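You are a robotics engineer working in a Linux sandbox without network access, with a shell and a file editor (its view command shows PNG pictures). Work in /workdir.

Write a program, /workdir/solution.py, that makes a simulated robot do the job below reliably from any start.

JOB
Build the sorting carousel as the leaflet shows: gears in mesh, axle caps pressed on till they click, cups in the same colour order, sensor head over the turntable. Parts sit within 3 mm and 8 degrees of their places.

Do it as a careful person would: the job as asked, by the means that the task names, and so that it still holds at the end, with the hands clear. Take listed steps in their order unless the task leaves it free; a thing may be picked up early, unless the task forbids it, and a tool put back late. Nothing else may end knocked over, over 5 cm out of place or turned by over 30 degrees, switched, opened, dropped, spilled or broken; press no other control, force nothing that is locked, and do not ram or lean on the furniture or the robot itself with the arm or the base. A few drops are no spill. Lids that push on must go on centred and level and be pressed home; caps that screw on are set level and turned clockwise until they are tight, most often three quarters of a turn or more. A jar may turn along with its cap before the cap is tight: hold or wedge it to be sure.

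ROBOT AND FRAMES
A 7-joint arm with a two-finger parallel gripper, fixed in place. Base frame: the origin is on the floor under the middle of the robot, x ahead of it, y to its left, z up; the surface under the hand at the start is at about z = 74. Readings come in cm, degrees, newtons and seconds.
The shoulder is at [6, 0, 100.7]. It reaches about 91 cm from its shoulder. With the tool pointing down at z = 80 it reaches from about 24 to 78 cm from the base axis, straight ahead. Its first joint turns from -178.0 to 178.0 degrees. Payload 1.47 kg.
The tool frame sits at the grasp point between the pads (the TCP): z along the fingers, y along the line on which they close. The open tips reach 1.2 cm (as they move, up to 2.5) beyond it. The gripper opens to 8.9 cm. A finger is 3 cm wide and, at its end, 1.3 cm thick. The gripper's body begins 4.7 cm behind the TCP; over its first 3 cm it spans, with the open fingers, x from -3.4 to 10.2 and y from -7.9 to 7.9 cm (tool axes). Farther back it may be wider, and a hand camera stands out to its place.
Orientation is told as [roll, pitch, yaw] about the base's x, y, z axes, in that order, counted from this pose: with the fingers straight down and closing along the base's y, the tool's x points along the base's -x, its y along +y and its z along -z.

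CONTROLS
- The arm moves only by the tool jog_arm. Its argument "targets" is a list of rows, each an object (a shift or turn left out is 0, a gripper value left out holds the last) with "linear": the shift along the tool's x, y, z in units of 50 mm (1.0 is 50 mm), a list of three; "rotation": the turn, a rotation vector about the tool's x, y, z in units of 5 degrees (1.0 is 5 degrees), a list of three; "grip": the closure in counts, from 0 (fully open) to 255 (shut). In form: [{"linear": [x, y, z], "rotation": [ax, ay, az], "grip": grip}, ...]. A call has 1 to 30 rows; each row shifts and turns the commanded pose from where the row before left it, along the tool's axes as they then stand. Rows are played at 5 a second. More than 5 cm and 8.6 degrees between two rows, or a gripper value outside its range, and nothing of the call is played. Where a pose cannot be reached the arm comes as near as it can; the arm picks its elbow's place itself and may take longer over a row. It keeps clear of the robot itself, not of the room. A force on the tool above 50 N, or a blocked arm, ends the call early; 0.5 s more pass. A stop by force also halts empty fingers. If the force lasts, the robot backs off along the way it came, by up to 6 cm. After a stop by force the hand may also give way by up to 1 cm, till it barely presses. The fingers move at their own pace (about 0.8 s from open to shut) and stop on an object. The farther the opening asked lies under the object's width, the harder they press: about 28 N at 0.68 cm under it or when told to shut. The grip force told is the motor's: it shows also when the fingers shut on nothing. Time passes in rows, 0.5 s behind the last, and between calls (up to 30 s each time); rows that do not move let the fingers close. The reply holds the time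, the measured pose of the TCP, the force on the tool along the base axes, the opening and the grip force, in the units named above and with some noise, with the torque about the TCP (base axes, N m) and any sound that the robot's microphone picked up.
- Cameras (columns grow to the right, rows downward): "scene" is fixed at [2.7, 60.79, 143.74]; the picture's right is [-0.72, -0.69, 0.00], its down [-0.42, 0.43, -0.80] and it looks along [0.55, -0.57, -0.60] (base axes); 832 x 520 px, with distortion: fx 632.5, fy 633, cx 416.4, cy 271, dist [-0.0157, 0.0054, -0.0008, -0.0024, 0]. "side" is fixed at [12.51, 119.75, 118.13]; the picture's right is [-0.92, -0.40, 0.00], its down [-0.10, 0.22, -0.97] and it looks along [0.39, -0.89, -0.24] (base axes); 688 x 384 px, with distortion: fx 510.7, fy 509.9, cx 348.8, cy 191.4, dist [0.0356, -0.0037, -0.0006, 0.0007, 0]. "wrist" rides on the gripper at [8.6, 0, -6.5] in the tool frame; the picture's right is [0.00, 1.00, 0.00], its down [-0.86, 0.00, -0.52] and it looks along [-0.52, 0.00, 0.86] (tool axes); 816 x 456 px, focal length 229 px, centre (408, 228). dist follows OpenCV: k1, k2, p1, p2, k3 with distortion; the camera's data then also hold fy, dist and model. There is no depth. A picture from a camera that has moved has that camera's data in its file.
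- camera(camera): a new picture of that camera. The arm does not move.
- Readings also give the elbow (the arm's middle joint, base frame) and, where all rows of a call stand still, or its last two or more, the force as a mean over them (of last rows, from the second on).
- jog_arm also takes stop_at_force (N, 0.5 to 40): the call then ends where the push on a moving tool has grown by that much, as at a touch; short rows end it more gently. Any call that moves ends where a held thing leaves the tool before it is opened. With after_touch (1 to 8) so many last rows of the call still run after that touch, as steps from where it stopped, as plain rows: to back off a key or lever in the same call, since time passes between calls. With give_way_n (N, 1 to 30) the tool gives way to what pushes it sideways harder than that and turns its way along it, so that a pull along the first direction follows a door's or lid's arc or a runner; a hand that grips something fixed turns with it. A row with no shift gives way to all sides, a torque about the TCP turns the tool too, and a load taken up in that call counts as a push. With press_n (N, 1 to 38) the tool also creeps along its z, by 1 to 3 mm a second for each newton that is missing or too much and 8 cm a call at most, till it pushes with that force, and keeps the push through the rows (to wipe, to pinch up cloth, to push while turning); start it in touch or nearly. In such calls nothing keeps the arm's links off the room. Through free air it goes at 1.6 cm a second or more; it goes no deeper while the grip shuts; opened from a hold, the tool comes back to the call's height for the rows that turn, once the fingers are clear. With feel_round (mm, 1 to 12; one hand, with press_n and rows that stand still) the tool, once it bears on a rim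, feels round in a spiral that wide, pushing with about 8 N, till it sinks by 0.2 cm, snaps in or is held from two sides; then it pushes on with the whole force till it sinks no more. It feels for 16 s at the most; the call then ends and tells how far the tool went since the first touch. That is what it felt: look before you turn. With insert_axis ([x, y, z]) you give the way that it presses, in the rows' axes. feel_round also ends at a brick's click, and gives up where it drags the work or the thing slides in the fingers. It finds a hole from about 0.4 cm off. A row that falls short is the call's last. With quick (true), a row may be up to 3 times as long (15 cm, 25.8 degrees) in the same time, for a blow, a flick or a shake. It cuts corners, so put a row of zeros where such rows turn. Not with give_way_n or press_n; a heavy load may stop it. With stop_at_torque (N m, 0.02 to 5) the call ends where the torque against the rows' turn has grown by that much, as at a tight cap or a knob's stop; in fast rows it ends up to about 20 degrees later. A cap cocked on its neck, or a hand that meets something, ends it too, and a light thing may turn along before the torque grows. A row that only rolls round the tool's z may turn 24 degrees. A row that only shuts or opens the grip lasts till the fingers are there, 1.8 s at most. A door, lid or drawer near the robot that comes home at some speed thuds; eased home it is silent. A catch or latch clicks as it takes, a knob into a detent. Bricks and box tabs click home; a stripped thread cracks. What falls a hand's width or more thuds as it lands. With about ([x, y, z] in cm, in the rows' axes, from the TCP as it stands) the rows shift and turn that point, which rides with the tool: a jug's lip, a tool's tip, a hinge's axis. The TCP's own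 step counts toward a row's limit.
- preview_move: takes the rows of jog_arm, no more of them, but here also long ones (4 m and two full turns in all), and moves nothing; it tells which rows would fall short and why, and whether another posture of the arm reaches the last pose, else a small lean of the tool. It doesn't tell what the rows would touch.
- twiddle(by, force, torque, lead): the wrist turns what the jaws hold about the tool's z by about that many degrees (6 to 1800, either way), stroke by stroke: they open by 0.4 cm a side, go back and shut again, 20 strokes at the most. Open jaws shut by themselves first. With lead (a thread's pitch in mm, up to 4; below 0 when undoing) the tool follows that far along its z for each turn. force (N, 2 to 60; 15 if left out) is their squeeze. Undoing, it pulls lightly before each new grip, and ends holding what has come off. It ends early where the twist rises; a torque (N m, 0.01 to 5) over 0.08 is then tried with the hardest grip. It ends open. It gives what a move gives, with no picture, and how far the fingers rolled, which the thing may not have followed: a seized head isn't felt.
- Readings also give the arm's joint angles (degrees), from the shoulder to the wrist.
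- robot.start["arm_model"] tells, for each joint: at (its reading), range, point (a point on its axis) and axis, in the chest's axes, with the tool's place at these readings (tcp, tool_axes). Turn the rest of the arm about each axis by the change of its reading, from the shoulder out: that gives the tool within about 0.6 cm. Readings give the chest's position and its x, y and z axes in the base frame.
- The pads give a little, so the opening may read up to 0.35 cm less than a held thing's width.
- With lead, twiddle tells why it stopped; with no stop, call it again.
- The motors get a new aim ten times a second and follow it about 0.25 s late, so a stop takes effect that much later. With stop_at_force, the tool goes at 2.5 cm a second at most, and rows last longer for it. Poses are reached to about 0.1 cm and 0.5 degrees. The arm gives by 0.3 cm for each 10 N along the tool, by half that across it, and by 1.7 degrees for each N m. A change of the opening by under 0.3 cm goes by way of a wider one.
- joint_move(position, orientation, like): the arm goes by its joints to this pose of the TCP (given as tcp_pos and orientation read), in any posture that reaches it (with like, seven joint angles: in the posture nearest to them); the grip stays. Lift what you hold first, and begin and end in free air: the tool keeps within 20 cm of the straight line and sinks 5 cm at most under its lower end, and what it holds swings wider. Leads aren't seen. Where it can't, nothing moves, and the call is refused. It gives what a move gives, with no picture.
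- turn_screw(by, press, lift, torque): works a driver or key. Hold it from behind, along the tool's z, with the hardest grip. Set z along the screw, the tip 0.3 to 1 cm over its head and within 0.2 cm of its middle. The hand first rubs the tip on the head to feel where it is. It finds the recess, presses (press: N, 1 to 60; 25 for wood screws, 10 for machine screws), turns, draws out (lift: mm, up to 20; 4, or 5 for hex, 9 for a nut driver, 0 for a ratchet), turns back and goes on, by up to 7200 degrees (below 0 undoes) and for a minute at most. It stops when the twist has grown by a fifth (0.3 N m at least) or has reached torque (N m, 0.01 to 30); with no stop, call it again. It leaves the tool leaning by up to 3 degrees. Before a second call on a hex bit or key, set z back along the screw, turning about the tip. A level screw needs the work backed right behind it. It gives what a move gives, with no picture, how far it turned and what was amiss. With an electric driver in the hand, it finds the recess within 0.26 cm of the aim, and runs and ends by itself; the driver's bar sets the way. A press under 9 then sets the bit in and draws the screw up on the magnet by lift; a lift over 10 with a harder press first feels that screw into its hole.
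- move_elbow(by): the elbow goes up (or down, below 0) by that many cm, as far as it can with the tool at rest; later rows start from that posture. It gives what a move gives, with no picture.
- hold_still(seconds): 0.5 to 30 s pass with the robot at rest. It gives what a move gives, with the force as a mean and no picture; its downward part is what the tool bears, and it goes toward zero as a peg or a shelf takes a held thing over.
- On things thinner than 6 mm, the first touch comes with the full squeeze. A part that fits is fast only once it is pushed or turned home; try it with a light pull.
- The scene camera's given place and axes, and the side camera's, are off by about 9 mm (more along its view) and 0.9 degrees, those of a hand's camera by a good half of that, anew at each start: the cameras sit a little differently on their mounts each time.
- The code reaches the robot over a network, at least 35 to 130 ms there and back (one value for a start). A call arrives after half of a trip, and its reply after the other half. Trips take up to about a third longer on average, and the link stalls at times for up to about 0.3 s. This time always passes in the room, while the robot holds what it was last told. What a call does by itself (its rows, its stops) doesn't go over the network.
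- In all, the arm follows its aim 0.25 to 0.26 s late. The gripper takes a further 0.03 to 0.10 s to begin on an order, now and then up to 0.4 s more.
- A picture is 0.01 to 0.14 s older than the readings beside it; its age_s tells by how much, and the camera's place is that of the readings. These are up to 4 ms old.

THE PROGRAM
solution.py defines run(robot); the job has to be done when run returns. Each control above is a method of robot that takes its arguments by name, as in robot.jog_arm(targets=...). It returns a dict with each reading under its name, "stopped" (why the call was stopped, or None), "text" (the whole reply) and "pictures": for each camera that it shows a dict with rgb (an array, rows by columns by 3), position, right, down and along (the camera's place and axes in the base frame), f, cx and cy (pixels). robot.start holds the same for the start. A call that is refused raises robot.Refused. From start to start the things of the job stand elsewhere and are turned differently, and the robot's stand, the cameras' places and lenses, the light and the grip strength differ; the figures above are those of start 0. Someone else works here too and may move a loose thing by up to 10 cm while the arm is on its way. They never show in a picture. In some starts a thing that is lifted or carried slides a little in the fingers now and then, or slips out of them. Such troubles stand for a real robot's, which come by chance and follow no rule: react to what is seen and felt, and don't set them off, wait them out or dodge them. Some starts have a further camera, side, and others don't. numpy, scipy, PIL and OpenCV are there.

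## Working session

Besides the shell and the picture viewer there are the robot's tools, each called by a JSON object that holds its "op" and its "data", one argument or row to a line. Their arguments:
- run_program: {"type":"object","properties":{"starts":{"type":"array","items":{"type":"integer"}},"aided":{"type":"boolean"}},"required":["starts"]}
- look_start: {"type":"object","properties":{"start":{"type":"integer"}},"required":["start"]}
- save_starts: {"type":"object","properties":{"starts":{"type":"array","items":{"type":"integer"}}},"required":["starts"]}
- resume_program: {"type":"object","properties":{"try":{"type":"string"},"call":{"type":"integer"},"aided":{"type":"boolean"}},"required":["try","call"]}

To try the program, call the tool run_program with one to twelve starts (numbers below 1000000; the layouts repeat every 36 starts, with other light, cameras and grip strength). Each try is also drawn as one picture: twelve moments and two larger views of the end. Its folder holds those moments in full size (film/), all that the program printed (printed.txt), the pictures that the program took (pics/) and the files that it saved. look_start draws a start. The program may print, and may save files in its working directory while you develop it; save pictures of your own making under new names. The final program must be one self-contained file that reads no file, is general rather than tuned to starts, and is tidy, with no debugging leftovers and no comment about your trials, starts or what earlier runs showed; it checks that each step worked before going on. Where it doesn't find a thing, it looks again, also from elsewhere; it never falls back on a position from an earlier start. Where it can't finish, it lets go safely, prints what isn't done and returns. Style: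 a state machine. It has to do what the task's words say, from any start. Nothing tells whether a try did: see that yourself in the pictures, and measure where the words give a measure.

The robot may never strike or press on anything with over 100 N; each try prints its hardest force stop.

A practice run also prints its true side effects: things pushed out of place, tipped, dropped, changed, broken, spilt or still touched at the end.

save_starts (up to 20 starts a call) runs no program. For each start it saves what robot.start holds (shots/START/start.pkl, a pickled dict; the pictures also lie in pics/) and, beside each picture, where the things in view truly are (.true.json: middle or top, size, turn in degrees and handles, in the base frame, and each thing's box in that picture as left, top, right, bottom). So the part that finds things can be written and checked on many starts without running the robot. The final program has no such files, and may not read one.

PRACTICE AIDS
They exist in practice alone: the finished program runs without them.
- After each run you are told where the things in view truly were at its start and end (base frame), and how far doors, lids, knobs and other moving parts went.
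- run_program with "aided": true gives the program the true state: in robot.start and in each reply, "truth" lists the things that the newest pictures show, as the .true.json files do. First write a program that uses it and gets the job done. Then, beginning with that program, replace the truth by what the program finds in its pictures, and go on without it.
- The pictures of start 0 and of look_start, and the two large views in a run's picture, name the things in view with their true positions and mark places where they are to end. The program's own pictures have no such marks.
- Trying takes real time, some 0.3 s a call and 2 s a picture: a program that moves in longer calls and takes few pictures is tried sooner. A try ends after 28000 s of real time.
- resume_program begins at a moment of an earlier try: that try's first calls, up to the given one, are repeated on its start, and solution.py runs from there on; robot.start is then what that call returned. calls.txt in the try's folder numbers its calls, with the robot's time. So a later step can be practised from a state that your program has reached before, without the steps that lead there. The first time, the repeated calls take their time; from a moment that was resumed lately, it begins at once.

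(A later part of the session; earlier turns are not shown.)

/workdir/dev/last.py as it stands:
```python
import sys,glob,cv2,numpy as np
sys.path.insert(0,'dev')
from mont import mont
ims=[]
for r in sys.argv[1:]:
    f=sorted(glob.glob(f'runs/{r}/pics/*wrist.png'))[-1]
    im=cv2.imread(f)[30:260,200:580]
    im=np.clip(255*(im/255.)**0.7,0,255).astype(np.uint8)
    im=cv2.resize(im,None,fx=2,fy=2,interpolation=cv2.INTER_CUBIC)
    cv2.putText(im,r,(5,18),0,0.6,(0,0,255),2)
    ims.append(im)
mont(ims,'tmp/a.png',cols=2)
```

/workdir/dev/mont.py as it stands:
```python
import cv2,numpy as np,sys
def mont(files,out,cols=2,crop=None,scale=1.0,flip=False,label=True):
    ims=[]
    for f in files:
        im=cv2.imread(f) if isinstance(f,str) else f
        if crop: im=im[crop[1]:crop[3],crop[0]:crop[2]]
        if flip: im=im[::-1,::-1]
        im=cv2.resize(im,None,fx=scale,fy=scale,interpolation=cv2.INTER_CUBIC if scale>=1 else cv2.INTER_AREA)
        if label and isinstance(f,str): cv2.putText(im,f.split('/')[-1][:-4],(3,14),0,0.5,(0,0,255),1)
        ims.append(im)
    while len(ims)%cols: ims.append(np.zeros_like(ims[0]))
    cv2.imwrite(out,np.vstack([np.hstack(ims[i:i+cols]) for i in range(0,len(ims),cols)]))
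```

{"op": "run_program", "data": {
  "starts": [121,122,123,124,125,126,127,128,129,130,131,132]
}}

```text
start 121: the program ran to its end; ended at 600 s after 346 calls; force stops 0; side effects: none; picture: runs/041_start121/film.png
truly, at the start (base frame, cm): large gear middle [68.7, -24.3, 75.9], turned 87.0 degrees; medium gear middle [55.3, -43.2, 74.5], turned -139.0 degrees; small gear middle [66.8, -39.2, 74.5], turned 86.0 degrees; pinion middle [43.5, -29.5, 75.9], turned 160.0 degrees; brass bush middle [72.5, -1.3, 74.7], turned 67.0 degrees; brass bush middle [47.4, 11.3, 74.7], turned 23.0 degrees; brass bush middle [58.8, -18.8, 74.7], turned -153.0 degrees; brass bush middle [50.1, -27.1, 74.7], turned 40.0 degrees; turntable middle [58.8, 32.0, 75.5], turned 78.0 degrees; red sorting cup middle [41.2, 40.2, 75.2], turned -57.0 degrees; green sorting cup middle [69.5, 19.5, 75.2], turned 23.0 degrees; blue sorting cup middle [47.1, 4.7, 75.2], turned 88.0 degrees; yellow sorting cup middle [44.0, 24.3, 75.2], turned 47.0 degrees; crank handle middle [44.1, -13.8, 75.8], turned 26.0 degrees; square mast middle [38.2, -23.7, 74.7], turned 0.0 degrees; sensor head middle [40.9, -38.2, 75.2], turned 157.0 degrees
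truly, at the end (base frame, cm): large gear middle [61.0, 3.2, 78.3], turned -90.0 degrees; medium gear middle [59.0, -3.0, 76.9], turned 124.0 degrees; small gear middle [62.0, -6.4, 76.9], turned 62.0 degrees; pinion middle [60.3, -9.7, 78.3], turned 179.0 degrees; brass bush middle [61.0, 3.2, 75.7], turned 120.0 degrees; brass bush middle [62.0, -6.4, 75.7], turned -12.0 degrees; brass bush middle [59.0, -3.0, 75.7], turned 114.0 degrees; brass bush middle [60.2, -9.7, 75.7], turned 29.0 degrees; turntable middle [61.0, 3.2, 80.8], turned 0.0 degrees; red sorting cup middle [64.1, 0.1, 81.0], turned -147.0 degrees; green sorting cup middle [64.1, 6.2, 81.0], turned 53.0 degrees; blue sorting cup middle [58.0, 6.2, 81.0], turned 44.0 degrees; yellow sorting cup middle [58.0, 0.2, 81.0], turned 68.0 degrees; crank handle middle [58.8, -9.7, 81.1], turned 179.0 degrees; square mast middle [61.0, 11.6, 80.1], turned 180.0 degrees; sensor head middle [61.0, 9.3, 84.5], turned -90.0 degrees
The carousel is built.

start 122: the program ran to its end; ended at 682 s after 377 calls; force stops 0; side effects: none; picture: runs/041_start122/film.png
truly, at the start (base frame, cm): large gear middle [58.8, -13.8, 75.9], turned 154.0 degrees; medium gear middle [75.9, -40.8, 74.5], turned 67.0 degrees; small gear middle [59.5, -27.1, 74.5], turned 12.0 degrees; pinion middle [48.1, -24.2, 75.9], turned -52.0 degrees; brass bush middle [50.3, 11.3, 74.7], turned 105.0 degrees; brass bush middle [49.3, -35.3, 74.7], turned 127.0 degrees; brass bush middle [60.1, -4.2, 74.7], turned 150.0 degrees; brass bush middle [46.4, -14.7, 74.7], turned -34.0 degrees; turntable middle [82.5, 26.1, 75.5], turned -56.0 degrees; red sorting cup middle [54.6, 17.5, 75.2], turned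 -72.0 degrees; green sorting cup middle [58.4, 7.1, 75.2], turned -123.0 degrees; blue sorting cup middle [67.7, 15.5, 75.2], turned -13.0 degrees; yellow sorting cup middle [55.1, 26.6, 75.2], turned -73.0 degrees; crank handle middle [56.2, -47.3, 75.8], turned -66.0 degrees; square mast middle [60.2, -37.6, 74.7], turned 28.0 degrees; sensor head middle [69.8, -24.8, 75.2], turned -74.0 degrees
truly, at the end (base frame, cm): large gear middle [71.0, -1.8, 78.3], turned 1.0 degrees; medium gear middle [69.0, -8.0, 76.9], turned 177.0 degrees; small gear middle [72.0, -11.4, 76.9], turned -26.0 degrees; pinion middle [70.2, -14.7, 78.3], turned 177.0 degrees; brass bush middle [69.0, -8.0, 75.7], turned -76.0 degrees; brass bush middle [72.0, -11.4, 75.7], turned 162.0 degrees; brass bush middle [71.0, -1.9, 75.7], turned -145.0 degrees; brass bush middle [70.2, -14.7, 75.7], turned -45.0 degrees; turntable middle [71.0, -1.8, 80.8], turned -90.0 degrees; red sorting cup middle [74.1, -4.8, 81.0], turned 19.0 degrees; green sorting cup middle [74.0, 1.2, 81.0], turned 117.0 degrees; blue sorting cup middle [68.0, 1.1, 81.0], turned -73.0 degrees; yellow sorting cup middle [68.0, -4.9, 81.0], turned -58.0 degrees; crank handle middle [68.8, -14.6, 81.1], turned 177.0 degrees; square mast middle [71.0, 6.6, 80.1], turned 180.0 degrees; sensor head middle [71.0, 4.3, 84.5], turned -90.0 degrees
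The carousel is built.

start 123: the program ran to its end; ended at 656 s after 374 calls; force stops 0; side effects: none; picture: runs/041_start123/film.png
truly, at the start (base frame, cm): large gear middle [64.0, -17.5, 75.9], turned 17.0 degrees; medium gear middle [60.2, -31.7, 74.5], turned -37.0 degrees; small gear middle [44.7, -27.8, 74.5], turned -136.0 degrees; pinion middle [40.6, -34.7, 75.9], turned -85.0 degrees; brass bush middle [64.9, 26.5, 74.7], turned 174.0 degrees; brass bush middle [44.9, 18.7, 74.7], turned 132.0 degrees; brass bush middle [56.0, -24.6, 74.7], turned 98.0 degrees; brass bush middle [38.6, 11.5, 74.7], turned -26.0 degrees; turntable middle [64.9, 38.4, 75.5], turned 18.0 degrees; red sorting cup middle [41.5, 45.9, 75.2], turned 39.0 degrees; green sorting cup middle [38.6, 25.7, 75.2], turned -1.0 degrees; blue sorting cup middle [34.5, 17.5, 75.2], turned 23.0 degrees; yellow sorting cup middle [46.5, -2.3, 75.2], turned 20.0 degrees; crank handle middle [40.2, -13.2, 75.8], turned 73.0 degrees; square mast middle [34.1, -21.1, 74.7], turned 3.0 degrees; sensor head middle [38.9, 4.0, 75.2], turned 84.0 degrees
truly, at the end (base frame, cm): large gear middle [56.0, 8.2, 78.3], turned 90.0 degrees; medium gear middle [54.0, 2.0, 76.9], turned -110.0 degrees; small gear middle [57.0, -1.3, 76.9], turned -139.0 degrees; pinion middle [55.3, -4.7, 78.3], turned -1.0 degrees; brass bush middle [54.0, 2.0, 75.7], turned 1.0 degrees; brass bush middle [56.0, 8.2, 75.7], turned -172.0 degrees; brass bush middle [55.2, -4.7, 75.7], turned 129.0 degrees; brass bush middle [57.0, -1.3, 75.7], turned -43.0 degrees; turntable middle [56.0, 8.2, 80.8], turned 90.0 degrees; red sorting cup middle [59.1, 5.2, 81.0], turned -51.0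 degrees; green sorting cup middle [59.0, 11.2, 81.0], turned -2.0 degrees; blue sorting cup middle [53.0, 11.2, 81.0], turned -51.0 degrees; yellow sorting cup middle [53.0, 5.1, 81.0], turned 80.0 degrees; crank handle middle [53.8, -4.7, 81.1], turned 179.0 degrees; square mast middle [56.0, 16.7, 80.1], turned -180.0 degrees; sensor head middle [56.0, 14.3, 84.5], turned -90.0 degrees
The carousel is built.

start 124: the program ran to its end; ended at 661 s after 357 calls; force stops 0; side effects: none; picture: runs/041_start124/film.png
truly, at the start (base frame, cm): large gear middle [66.8, -20.8, 75.9], turned -86.0 degrees; medium gear middle [55.6, -24.8, 74.5], turned 1.0 degrees; small gear middle [68.0, -38.6, 74.5], turned -166.0 degrees; pinion middle [56.5, -14.6, 75.9], turned -24.0 degrees; brass bush middle [48.8, 6.2, 74.7], turned -136.0 degrees; brass bush middle [65.7, 21.9, 74.7], turned 39.0 degrees; brass bush middle [37.7, -3.6, 74.7], turned -165.0 degrees; brass bush middle [45.3, -6.9, 74.7], turned -59.0 degrees; turntable middle [70.4, 39.7, 75.5], turned -133.0 degrees; red sorting cup middle [39.3, 25.4, 75.2], turned -76.0 degrees; green sorting cup middle [48.5, 30.4, 75.2], turned 21.0 degrees; blue sorting cup middle [55.8, 26.1, 75.2], turned -122.0 degrees; yellow sorting cup middle [40.8, 6.1, 75.2], turned -78.0 degrees; crank handle middle [45.1, -32.9, 75.8], turned 42.0 degrees; square mast middle [39.5, -20.1, 74.7], turned 0.0 degrees; sensor head middle [45.3, -20.0, 75.2], turned -119.0 degrees
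truly, at the end (base frame, cm): large gear middle [61.0, 8.2, 78.3], turned 0.0 degrees; medium gear middle [59.0, 2.0, 76.9], turned -57.0 degrees; small gear middle [62.0, -1.4, 76.9], turned 154.0 degrees; pinion middle [60.2, -4.7, 78.3], turned 177.0 degrees; brass bush middle [59.0, 2.0, 75.7], turned 149.0 degrees; brass bush middle [61.0, 8.2, 75.7], turned 23.0 degrees; brass bush middle [60.2, -4.7, 75.7], turned -177.0 degrees; brass bush middle [62.0, -1.4, 75.7], turned -122.0 degrees; turntable middle [61.0, 8.2, 80.8], turned -90.0 degrees; red sorting cup middle [64.1, 5.1, 81.0], turned -149.0 degrees; green sorting cup middle [64.0, 11.3, 81.0], turned 51.0 degrees; blue sorting cup middle [58.0, 11.1, 81.0], turned 164.0 degrees; yellow sorting cup middle [58.0, 5.2, 81.0], turned -48.0 degrees; crank handle middle [58.8, -4.7, 81.1], turned 177.0 degrees; square mast middle [61.0, 16.6, 80.1], turned 180.0 degrees; sensor head middle [61.0, 14.3, 84.5], turned -90.0 degrees
medium gear: nothing of the right width is between the fingers
The carousel is built.

start 125: the program ran to its end; ended at 591 s after 331 calls; force stops 0; side effects: none; picture: runs/041_start125/film.png
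truly, at the start (base frame, cm): large gear middle [66.6, -24.9, 75.9], turned 25.0 degrees; medium gear middle [64.6, -36.1, 74.5], turned -14.0 degrees; small gear middle [54.5, -44.8, 74.5], turned 110.0 degrees; pinion middle [41.5, -40.2, 75.9], turned 102.0 degrees; brass bush middle [72.4, -15.4, 74.7], turned 54.0 degrees; brass bush middle [38.7, 22.4, 74.7], turned -29.0 degrees; brass bush middle [47.9, -6.7, 74.7], turned -95.0 degrees; brass bush middle [50.1, -38.9, 74.7], turned -93.0 degrees; turntable middle [68.8, 25.7, 75.5], turned 107.0 degrees; red sorting cup middle [40.4, 9.3, 75.2], turned -5.0 degrees; green sorting cup middle [47.6, 0.1, 75.2], turned 56.0 degrees; blue sorting cup middle [46.7, 11.6, 75.2], turned -10.0 degrees; yellow sorting cup middle [42.5, 35.5, 75.2], turned -86.0 degrees; crank handle middle [41.2, -10.9, 75.8], turned -143.0 degrees; square mast middle [36.5, -30.6, 74.7], turned -1.0 degrees; sensor head middle [54.6, -28.8, 75.2], turned 136.0 degrees
truly, at the end (base frame, cm): large gear middle [61.0, -1.8, 78.3], turned 90.0 degrees; medium gear middle [59.0, -8.0, 76.9], turned -92.0 degrees; small gear middle [62.0, -11.4, 76.9], turned 86.0 degrees; pinion middle [60.2, -14.7, 78.3], turned 177.0 degrees; brass bush middle [62.0, -11.3, 75.7], turned -90.0 degrees; brass bush middle [59.0, -8.0, 75.7], turned -126.0 degrees; brass bush middle [60.2, -14.7, 75.7], turned -87.0 degrees; turntable middle [61.0, -1.8, 80.8], turned 180.0 degrees; red sorting cup middle [64.1, -4.9, 81.0], turned -96.0 degrees; green sorting cup middle [64.1, 1.3, 81.0], turned 101.0 degrees; blue sorting cup middle [58.1, 1.3, 81.0], turned -70.0 degrees; yellow sorting cup middle [58.0, -4.8, 81.0], turned -72.0 degrees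; crank handle middle [58.8, -14.6, 81.1], turned 177.0 degrees; square mast middle [61.0, 6.7, 80.1], turned 180.0 degrees; sensor head middle [61.0, 4.3, 84.5], turned -90.0 degrees; axle cap middle [62.0, -11.4, 78.3], turned -86.0 degrees
The carousel is built.

start 126: the program ran to its end; ended at 880 s after 445 calls; force stops 0; side effects: none; picture: runs/041_start126/film.png
truly, at the start (base frame, cm): large gear middle [72.6, -30.2, 75.9], turned -32.0 degrees; medium gear middle [66.6, -56.4, 74.5], turned -74.0 degrees; small gear middle [50.0, -26.6, 74.5], turned 144.0 degrees; pinion middle [68.0, -44.4, 75.9], turned 73.0 degrees; brass bush middle [40.5, 7.3, 74.7], turned -161.0 degrees; brass bush middle [52.2, -15.9, 74.7], turned -50.0 degrees; brass bush middle [62.7, -37.1, 74.7], turned -55.0 degrees; brass bush middle [58.4, -32.3, 74.7], turned -38.0 degrees; turntable middle [68.4, 18.8, 75.5], turned -100.0 degrees; red sorting cup middle [51.9, -0.5, 75.2], turned -25.0 degrees; green sorting cup middle [44.4, 12.7, 75.2], turned 89.0 degrees; blue sorting cup middle [45.1, 28.2, 75.2], turned -53.0 degrees; yellow sorting cup middle [56.1, 26.0, 75.2], turned -27.0 degrees; crank handle middle [54.6, -39.4, 75.8], turned -3.0 degrees; square mast middle [42.7, -37.7, 74.7], turned 15.0 degrees; sensor head middle [45.6, -53.0, 75.2], turned -177.0 degrees
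truly, at the end (base frame, cm): large gear middle [66.0, -6.8, 78.3], turned -91.0 degrees; medium gear middle [64.0, -13.0, 76.9], turned 52.0 degrees; small gear middle [67.0, -16.4, 76.9], turned 108.0 degrees; pinion middle [65.2, -19.7, 78.3], turned 0.0 degrees; brass bush middle [65.2, -19.7, 75.7], turned 140.0 degrees; brass bush middle [66.0, -6.8, 75.7], turned -142.0 degrees; brass bush middle [67.0, -16.4, 75.7], turned -41.0 degrees; brass bush middle [64.0, -13.0, 75.7], turned 10.0 degrees; turntable middle [66.0, -6.8, 80.8], turned 179.0 degrees; red sorting cup middle [69.0, -10.0, 81.0], turned -101.0 degrees; green sorting cup middle [69.2, -3.8, 81.0], turned 119.0 degrees; blue sorting cup middle [63.0, -3.7, 81.0], turned -128.0 degrees; yellow sorting cup middle [62.9, -9.7, 81.0], turned -14.0 degrees; crank handle middle [63.8, -19.8, 81.1], turned -180.0 degrees; square mast middle [66.0, 1.6, 80.1], turned 180.0 degrees; sensor head middle [66.0, -0.7, 84.5], turned -90.0 degrees
sensor head: the arm did not get there (stopped in row 13: the held thing left the tool; the commanded pose is now the measured one)
The carousel is built.

start 127: the program ran to its end; ended at 637 s after 359 calls; force stops 0; side effects: none; picture: runs/041_start127/film.png
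truly, at the start (base frame, cm): large gear middle [65.2, -17.4, 75.9], turned 151.0 degrees; medium gear middle [66.7, -39.0, 74.5], turned 28.0 degrees; small gear middle [57.5, -28.8, 74.5], turned 26.0 degrees; pinion middle [49.5, -39.0, 75.9], turned 76.0 degrees; brass bush middle [46.8, -11.9, 74.7], turned -89.0 degrees; brass bush middle [37.9, -11.2, 74.7], turned 37.0 degrees; brass bush middle [48.3, -30.1, 74.7], turned -87.0 degrees; brass bush middle [43.9, 0.2, 74.7], turned 21.0 degrees; turntable middle [58.3, 31.9, 75.5], turned -4.0 degrees; red sorting cup middle [40.1, 28.5, 75.2], turned 103.0 degrees; green sorting cup middle [54.2, 43.6, 75.2], turned 6.0 degrees; blue sorting cup middle [69.5, 26.7, 75.2], turned 170.0 degrees; yellow sorting cup middle [48.3, 13.6, 75.2], turned 142.0 degrees; crank handle middle [39.8, 8.3, 75.8], turned 10.0 degrees; square mast middle [39.3, -22.1, 74.7], turned 18.0 degrees; sensor head middle [57.1, -37.6, 75.2], turned 72.0 degrees
truly, at the end (base frame, cm): large gear middle [61.0, 8.2, 78.3], turned 1.0 degrees; medium gear middle [59.0, 2.0, 76.9], turned -58.0 degrees; small gear middle [62.0, -1.4, 76.9], turned -4.0 degrees; pinion middle [60.3, -4.7, 78.3], turned 180.0 degrees; brass bush middle [61.0, 8.2, 75.7], turned -133.0 degrees; brass bush middle [62.0, -1.4, 75.7], turned 54.0 degrees; brass bush middle [60.3, -4.7, 75.7], turned -54.0 degrees; brass bush middle [59.0, 2.0, 75.7], turned 9.0 degrees; turntable middle [61.0, 8.2, 80.8], turned -89.0 degrees; red sorting cup middle [64.1, 5.2, 81.0], turned 13.0 degrees; green sorting cup middle [64.0, 11.3, 81.0], turned 36.0 degrees; blue sorting cup middle [58.0, 11.1, 81.0], turned 110.0 degrees; yellow sorting cup middle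 [58.1, 5.1, 81.0], turned 127.0 degrees; crank handle middle [58.8, -4.7, 81.1], turned 180.0 degrees; square mast middle [61.0, 16.7, 80.1], turned 180.0 degrees; sensor head middle [61.0, 14.4, 84.5], turned -90.0 degrees
The carousel is built.

start 128: the program ran to its end; ended at 649 s after 377 calls; force stops 0; side effects: none; picture: runs/041_start128/film.png
truly, at the start (base frame, cm): large gear middle [60.2, -26.3, 75.9], turned 142.0 degrees; medium gear middle [63.8, -42.1, 74.5], turned -95.0 degrees; small gear middle [49.6, -36.0, 74.5], turned 108.0 degrees; pinion middle [44.1, -7.7, 75.9], turned -102.0 degrees; brass bush middle [37.4, 2.8, 74.7], turned 37.0 degrees; brass bush middle [42.7, -21.2, 74.7], turned -118.0 degrees; brass bush middle [37.0, -11.2, 74.7], turned -111.0 degrees; brass bush middle [38.5, -46.5, 74.7], turned 96.0 degrees; turntable middle [58.9, 31.5, 75.5], turned 179.0 degrees; red sorting cup middle [38.2, 23.4, 75.2], turned -22.0 degrees; green sorting cup middle [54.6, 18.2, 75.2], turned 157.0 degrees; blue sorting cup middle [30.9, 29.6, 75.2], turned 166.0 degrees; yellow sorting cup middle [47.7, 38.1, 75.2], turned -59.0 degrees; crank handle middle [52.9, -43.2, 75.8], turned 148.0 degrees; square mast middle [31.9, -29.1, 74.7], turned -11.0 degrees; sensor head middle [37.5, -39.5, 75.2], turned -131.0 degrees
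truly, at the end (base frame, cm): large gear middle [56.0, 3.2, 78.3], turned 0.0 degrees; medium gear middle [54.0, -3.0, 76.9], turned 178.0 degrees; small gear middle [57.0, -6.4, 76.9], turned 84.0 degrees; pinion middle [55.2, -9.7, 78.3], turned 0.0 degrees; brass bush middle [54.0, -3.1, 75.7], turned -42.0 degrees; brass bush middle [56.0, 3.1, 75.7], turned -12.0 degrees; brass bush middle [57.0, -6.4, 75.7], turned -169.0 degrees; brass bush middle [55.2, -9.7, 75.7], turned 8.0 degrees; turntable middle [56.0, 3.2, 80.8], turned 89.0 degrees; red sorting cup middle [59.1, 0.1, 81.0], turned -112.0 degrees; green sorting cup middle [59.1, 6.2, 81.0], turned 146.0 degrees; blue sorting cup middle [53.1, 6.3, 81.0], turned 75.0 degrees; yellow sorting cup middle [52.9, 0.3, 81.0], turned -45.0 degrees; crank handle middle [53.8, -9.7, 81.1], turned 180.0 degrees; square mast middle [56.0, 11.6, 80.1], turned 180.0 degrees; sensor head middle [56.0, 9.3, 84.5], turned -90.0 degrees
The carousel is built.

start 129: the program ran to its end; ended at 661 s after 370 calls; force stops 0; side effects: none; picture: runs/041_start129/film.png
truly, at the start (base frame, cm): large gear middle [45.0, -49.0, 75.9], turned -94.0 degrees; medium gear middle [34.7, -45.0, 74.5], turned -47.0 degrees; small gear middle [43.2, -20.2, 74.5], turned 144.0 degrees; pinion middle [43.4, -9.2, 75.9], turned -125.0 degrees; brass bush middle [50.7, 16.2, 74.7], turned -159.0 degrees; brass bush middle [38.0, -1.3, 74.7], turned 58.0 degrees; brass bush middle [57.0, 18.7, 74.7], turned -5.0 degrees; brass bush middle [48.1, -27.3, 74.7], turned 95.0 degrees; turntable middle [68.1, 25.4, 75.5], turned 165.0 degrees; red sorting cup middle [49.5, 22.9, 75.2], turned 38.0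 degrees; green sorting cup middle [42.0, 5.5, 75.2], turned -132.0 degrees; blue sorting cup middle [41.8, 32.4, 75.2], turned 55.0 degrees; yellow sorting cup middle [36.0, -8.4, 75.2], turned -63.0 degrees; crank handle middle [56.3, -37.9, 75.8], turned -88.0 degrees; square mast middle [35.5, -31.9, 74.7], turned 7.0 degrees; sensor head middle [34.9, -19.3, 75.2], turned -132.0 degrees
truly, at the end (base frame, cm): large gear middle [56.0, -1.8, 78.3], turned -180.0 degrees; medium gear middle [54.0, -8.0, 76.9], turned -109.0 degrees; small gear middle [57.0, -11.4, 76.9], turned 107.0 degrees; pinion middle [55.3, -14.7, 78.3], turned 0.0 degrees; brass bush middle [56.0, -1.8, 75.7], turned -100.0 degrees; brass bush middle [55.2, -14.7, 75.7], turned -155.0 degrees; brass bush middle [57.0, -11.4, 75.7], turned -111.0 degrees; brass bush middle [54.0, -8.0, 75.7], turned 32.0 degrees; turntable middle [56.0, -1.8, 80.8], turned 91.0 degrees; red sorting cup middle [59.2, -4.8, 81.0], turned -52.0 degrees; green sorting cup middle [59.0, 1.3, 81.0], turned -101.0 degrees; blue sorting cup middle [52.9, 1.1, 81.0], turned -35.0 degrees; yellow sorting cup middle [53.0, -5.0, 81.0], turned -4.0 degrees; crank handle middle [53.8, -14.8, 81.1], turned -180.0 degrees; square mast middle [56.0, 6.6, 80.1], turned 180.0 degrees; sensor head middle [56.0, 4.3, 84.5], turned -90.0 degrees
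bush for the pinion: nothing of the right width is between the fingers
The carousel is built.

start 130: the program ran to its end; ended at 639 s after 358 calls; force stops 0; side effects: none; picture: runs/041_start130/film.png
truly, at the start (base frame, cm): large gear middle [65.2, -19.8, 75.9], turned -66.0 degrees; medium gear middle [62.6, -38.4, 74.5], turned -3.0 degrees; small gear middle [45.2, -29.1, 74.5], turned 144.0 degrees; pinion middle [54.9, -20.0, 75.9], turned 166.0 degrees; brass bush middle [31.8, 24.2, 74.7], turned -110.0 degrees; brass bush middle [37.0, -10.1, 74.7], turned -52.0 degrees; brass bush middle [54.9, 21.4, 74.7], turned 11.0 degrees; brass bush middle [59.3, -31.8, 74.7], turned 146.0 degrees; turntable middle [52.5, 32.0, 75.5], turned 92.0 degrees; red sorting cup middle [39.1, 27.7, 75.2], turned -99.0 degrees; green sorting cup middle [41.3, 13.7, 75.2], turned 100.0 degrees; blue sorting cup middle [67.5, 16.8, 75.2], turned 113.0 degrees; yellow sorting cup middle [37.6, 4.8, 75.2], turned -26.0 degrees; crank handle middle [47.8, -46.8, 75.8], turned -24.0 degrees; square mast middle [33.6, -22.4, 74.7], turned 16.0 degrees; sensor head middle [41.8, -37.4, 75.2], turned 62.0 degrees
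truly, at the end (base frame, cm): large gear middle [56.0, 3.2, 78.3], turned -1.0 degrees; medium gear middle [54.0, -3.0, 76.9], turned -73.0 degrees; small gear middle [57.0, -6.3, 76.9], turned 130.0 degrees; pinion middle [55.2, -9.7, 78.3], turned 0.0 degrees; brass bush middle [57.0, -6.4, 75.7], turned -158.0 degrees; brass bush middle [54.0, -3.0, 75.7], turned -65.0 degrees; brass bush middle [56.0, 3.2, 75.7], turned -80.0 degrees; brass bush middle [55.3, -9.7, 75.7], turned 145.0 degrees; turntable middle [56.0, 3.2, 80.8], turned -1.0 degrees; red sorting cup middle [59.0, 0.1, 81.0], turned 169.0 degrees; green sorting cup middle [59.1, 6.2, 81.0], turned 130.0 degrees; blue sorting cup middle [53.0, 6.3, 81.0], turned 23.0 degrees; yellow sorting cup middle [52.9, 0.3, 81.0], turned 3.0 degrees; crank handle middle [53.8, -9.7, 81.1], turned 180.0 degrees; square mast middle [56.0, 11.7, 80.1], turned -180.0 degrees; sensor head middle [56.0, 9.3, 84.5], turned -90.0 degrees
The carousel is built.

start 131: the program ran to its end; ended at 702 s after 391 calls; force stops 0; side effects: none; picture: runs/041_start131/film.png
truly, at the start (base frame, cm): large gear middle [47.9, -18.3, 75.9], turned 167.0 degrees; medium gear middle [48.1, -39.4, 74.5], turned 20.0 degrees; small gear middle [60.3, -54.9, 74.5], turned -11.0 degrees; pinion middle [37.0, -16.9, 75.9], turned 80.0 degrees; brass bush middle [54.2, -31.1, 74.7], turned 19.0 degrees; brass bush middle [48.5, -7.9, 74.7], turned -165.0 degrees; brass bush middle [73.2, 2.0, 74.7], turned 23.0 degrees; brass bush middle [46.4, -46.4, 74.7], turned 87.0 degrees; turntable middle [70.8, 19.2, 75.5], turned -14.0 degrees; red sorting cup middle [42.4, 23.9, 75.2], turned -113.0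 degrees; green sorting cup middle [35.7, -7.3, 75.2], turned 176.0 degrees; blue sorting cup middle [46.4, 6.6, 75.2], turned 70.0 degrees; yellow sorting cup middle [44.7, -1.2, 75.2], turned -162.0 degrees; crank handle middle [45.1, -31.5, 75.8], turned -98.0 degrees; square mast middle [40.5, -35.3, 74.7], turned 8.0 degrees; sensor head middle [60.6, -30.2, 75.2], turned 91.0 degrees
truly, at the end (base frame, cm): large gear middle [61.0, -6.8, 78.3], turned 0.0 degrees; medium gear middle [59.0, -13.0, 76.9], turned -39.0 degrees; small gear middle [62.0, -16.4, 76.9], turned -73.0 degrees; pinion middle [60.2, -19.7, 78.3], turned 180.0 degrees; brass bush middle [62.0, -16.4, 75.7], turned 53.0 degrees; brass bush middle [59.0, -13.0, 75.7], turned 161.0 degrees; brass bush middle [61.0, -6.8, 75.7], turned -33.0 degrees; brass bush middle [60.3, -19.7, 75.7], turned 90.0 degrees; turntable middle [61.0, -6.8, 80.8], turned -90.0 degrees; red sorting cup middle [64.0, -9.9, 81.0], turned 156.0 degrees; green sorting cup middle [64.1, -3.9, 81.0], turned 86.0 degrees; blue sorting cup middle [58.0, -3.8, 81.0], turned 9.0 degrees; yellow sorting cup middle [57.9, -9.9, 81.0], turned -115.0 degrees; crank handle middle [58.8, -19.6, 81.1], turned 180.0 degrees; square mast middle [61.0, 1.6, 80.1], turned 180.0 degrees; sensor head middle [61.0, -0.7, 84.5], turned -90.0 degrees
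sensor head: nothing of the right width is between the fingers
The carousel is built.

start 132: the program ran to its end; ended at 648 s after 364 calls; force stops 0; side effects: none; picture: runs/041_start132/film.png
truly, at the start (base frame, cm): large gear middle [52.7, -36.2, 75.9], turned 153.0 degrees; medium gear middle [74.7, -40.2, 74.5], turned -57.0 degrees; small gear middle [58.9, -19.6, 74.5], turned 163.0 degrees; pinion middle [70.2, -27.2, 75.9], turned -23.0 degrees; brass bush middle [56.0, -5.9, 74.7], turned 53.0 degrees; brass bush middle [80.9, 4.5, 74.7], turned -143.0 degrees; brass bush middle [58.8, 15.0, 74.7], turned -111.0 degrees; brass bush middle [81.3, 13.3, 74.7], turned -112.0 degrees; turntable middle [65.3, 38.5, 75.5], turned 179.0 degrees; red sorting cup middle [51.6, 11.5, 75.2], turned -119.0 degrees; green sorting cup middle [56.0, 0.3, 75.2], turned -178.0 degrees; blue sorting cup middle [53.2, 33.3, 75.2], turned 65.0 degrees; yellow sorting cup middle [53.1, 45.3, 75.2], turned -177.0 degrees; crank handle middle [76.9, -15.6, 75.8], turned -21.0 degrees; square mast middle [50.2, -23.3, 74.7], turned 0.0 degrees; sensor head middle [51.2, -12.0, 75.2], turned -150.0 degrees
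truly, at the end (base frame, cm): large gear middle [71.0, 8.1, 78.3], turned 0.0 degrees; medium gear middle [69.0, 1.9, 76.9], turned 52.0 degrees; small gear middle [72.0, -1.4, 76.9], turned 130.0 degrees; pinion middle [70.3, -4.7, 78.3], turned 0.0 degrees; brass bush middle [70.2, -4.7, 75.7], turned 39.0 degrees; brass bush middle [71.0, 8.2, 75.7], turned -72.0 degrees; brass bush middle [72.0, -1.4, 75.7], turned 93.0 degrees; brass bush middle [69.0, 2.0, 75.7], turned -86.0 degrees; turntable middle [71.0, 8.2, 80.8], turned 89.0 degrees; red sorting cup middle [74.0, 5.1, 81.0], turned -30.0 degrees; green sorting cup middle [74.1, 11.1, 81.0], turned -133.0 degrees; blue sorting cup middle [68.0, 11.2, 81.0], turned -9.0 degrees; yellow sorting cup middle [68.0, 5.2, 81.0], turned -148.0 degrees; crank handle middle [68.8, -4.6, 81.1], turned 179.0 degrees; square mast middle [71.0, 16.6, 80.1], turned 0.0 degrees; sensor head middle [71.0, 14.3, 84.5], turned -90.0 degrees
The carousel is built.
```

```bash
cd /workdir && md5sum solution.py && python dev/last.py 041_start121 041_start122 041_start123 041_start124 041_start125 041_start126 && cp tmp/a.png tmp/b.png && python dev/last.py 041_start127 041_start128 041_start129 041_start130 041_start131 041_start132; ls runs/041_start125
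```

```text
13324cc92d8b0cad760e4ee3855fa178  solution.py
calls.txt
film
film.png
pics
printed.txt
solution.py
```

View /workdir/tmp/b.png

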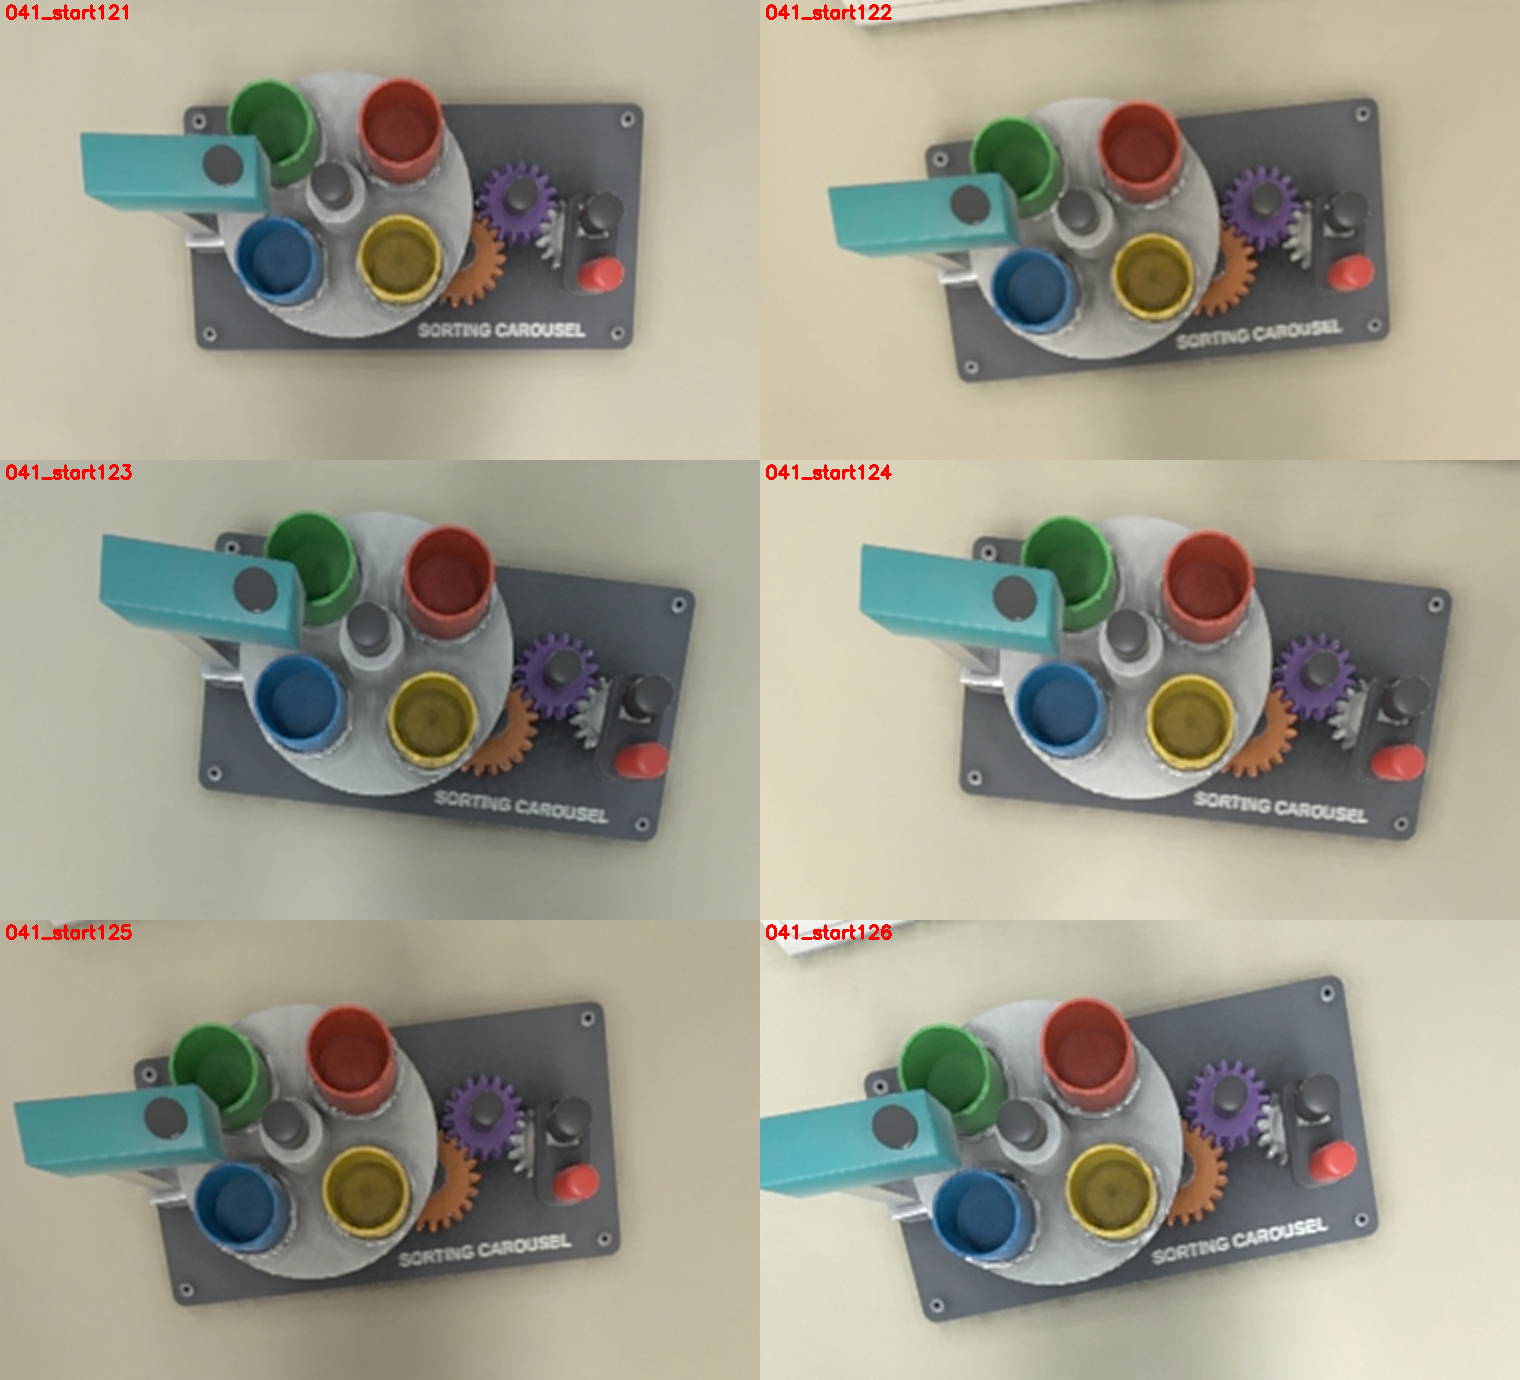

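View /workdir/tmp/a.png

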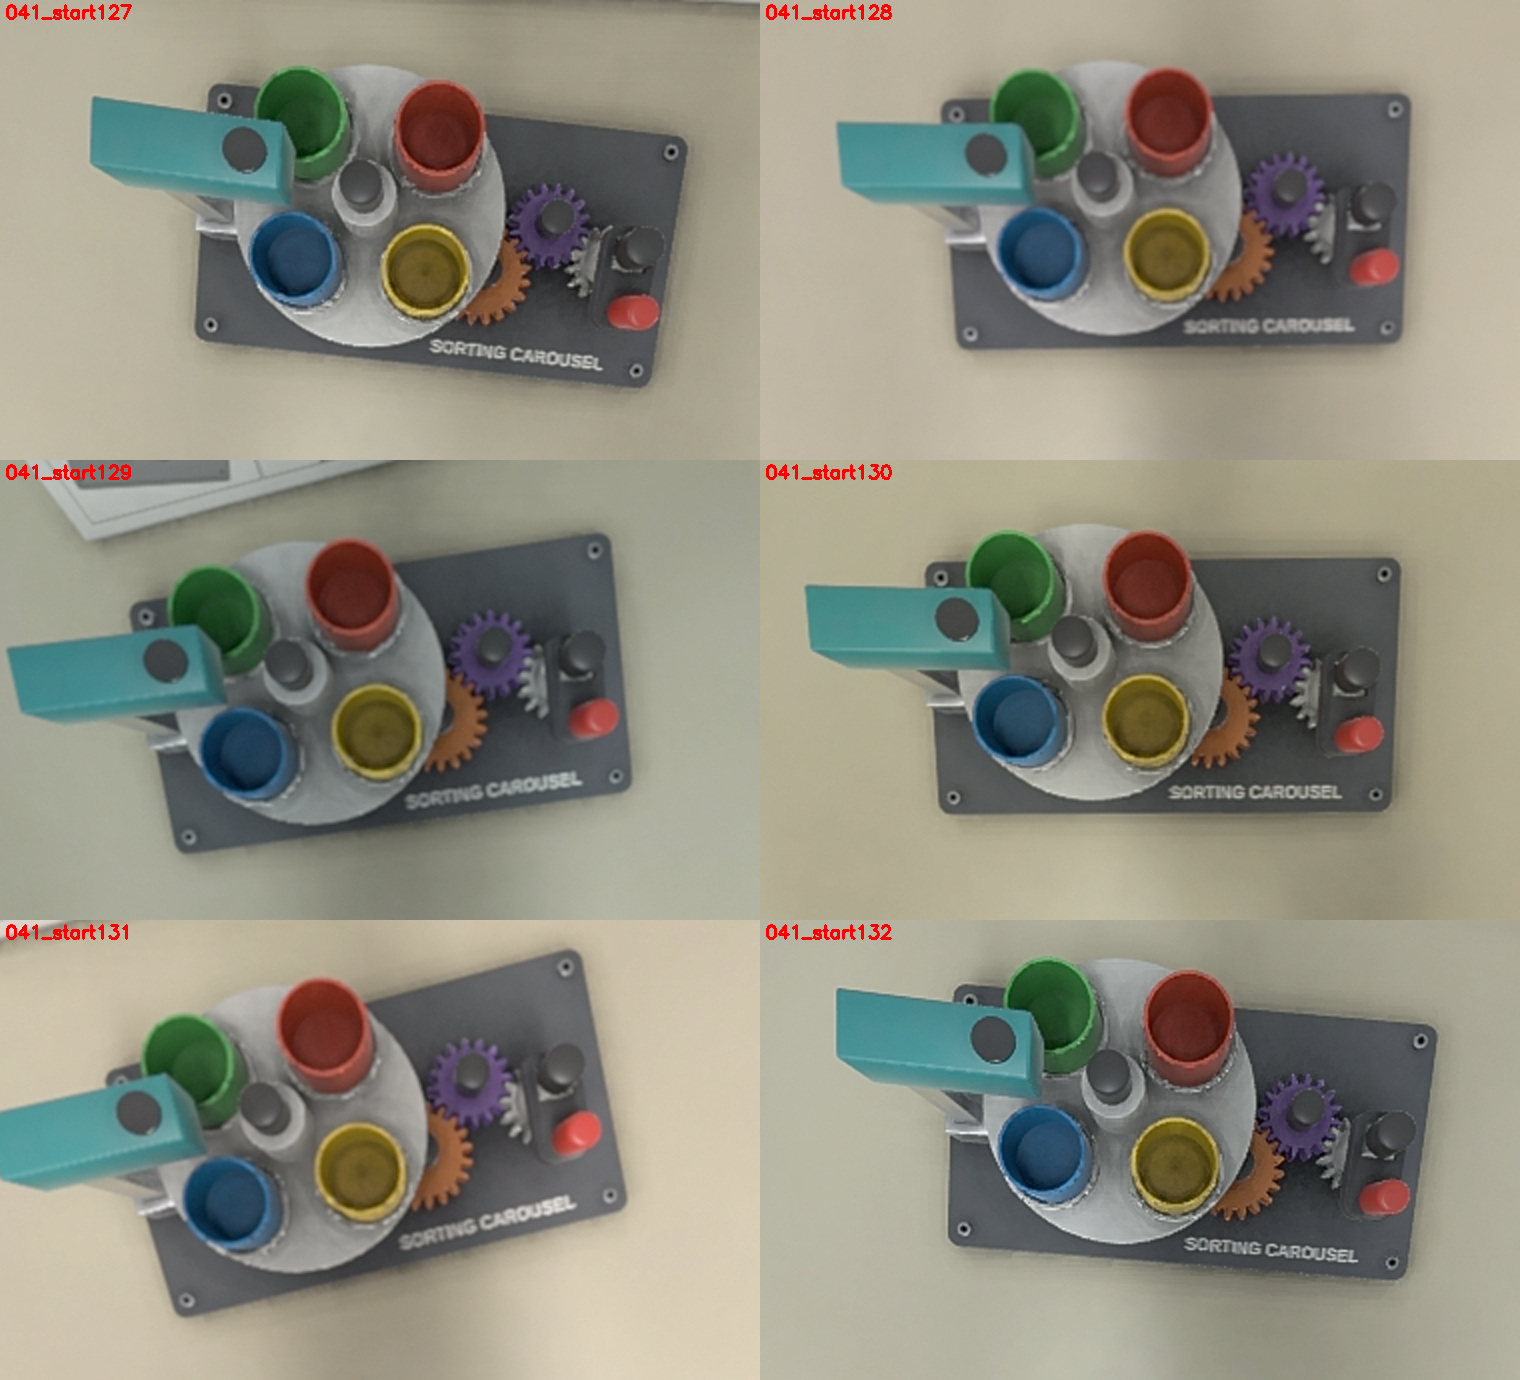

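```bash
cd /workdir && cmp solution.py runs/041_start125/solution.py && echo same file; head -3 runs/041_start126/calls.txt | cut -c1-200; for d in runs/041_*; do echo $(basename $d) snap $(grep -c -i snap $d/calls.txt) pop $(grep -c -i pop $d/calls.txt) thud $(grep -c -i thud $d/calls.txt) left $(grep -c 'left the tool' $d/calls.txt); done; grep -n "import\|open(" solution.py | head -20
```

```text
same file
1 3.7 s joint_move
2 6.5 s jog_arm
3 6.5 s camera
041_start121 snap 0 pop 0 thud 0 left 0
041_start122 snap 0 pop 0 thud 0 left 0
041_start123 snap 0 pop 0 thud 0 left 0
041_start124 snap 0 pop 0 thud 0 left 0
041_start125 snap 0 pop 0 thud 0 left 0
041_start126 snap 0 pop 0 thud 0 left 0
041_start127 snap 0 pop 0 thud 0 left 0
041_start128 snap 0 pop 0 thud 0 left 0
041_start129 snap 0 pop 0 thud 0 left 0
041_start130 snap 0 pop 0 thud 0 left 0
041_start131 snap 0 pop 0 thud 0 left 0
041_start132 snap 0 pop 0 thud 0 left 0
6:import contextlib
7:import functools
8:import itertools
10:import cv2
11:import numpy as np
12:from scipy.spatial import ConvexHull, cKDTree
13:from scipy.spatial.transform import Rotation
```

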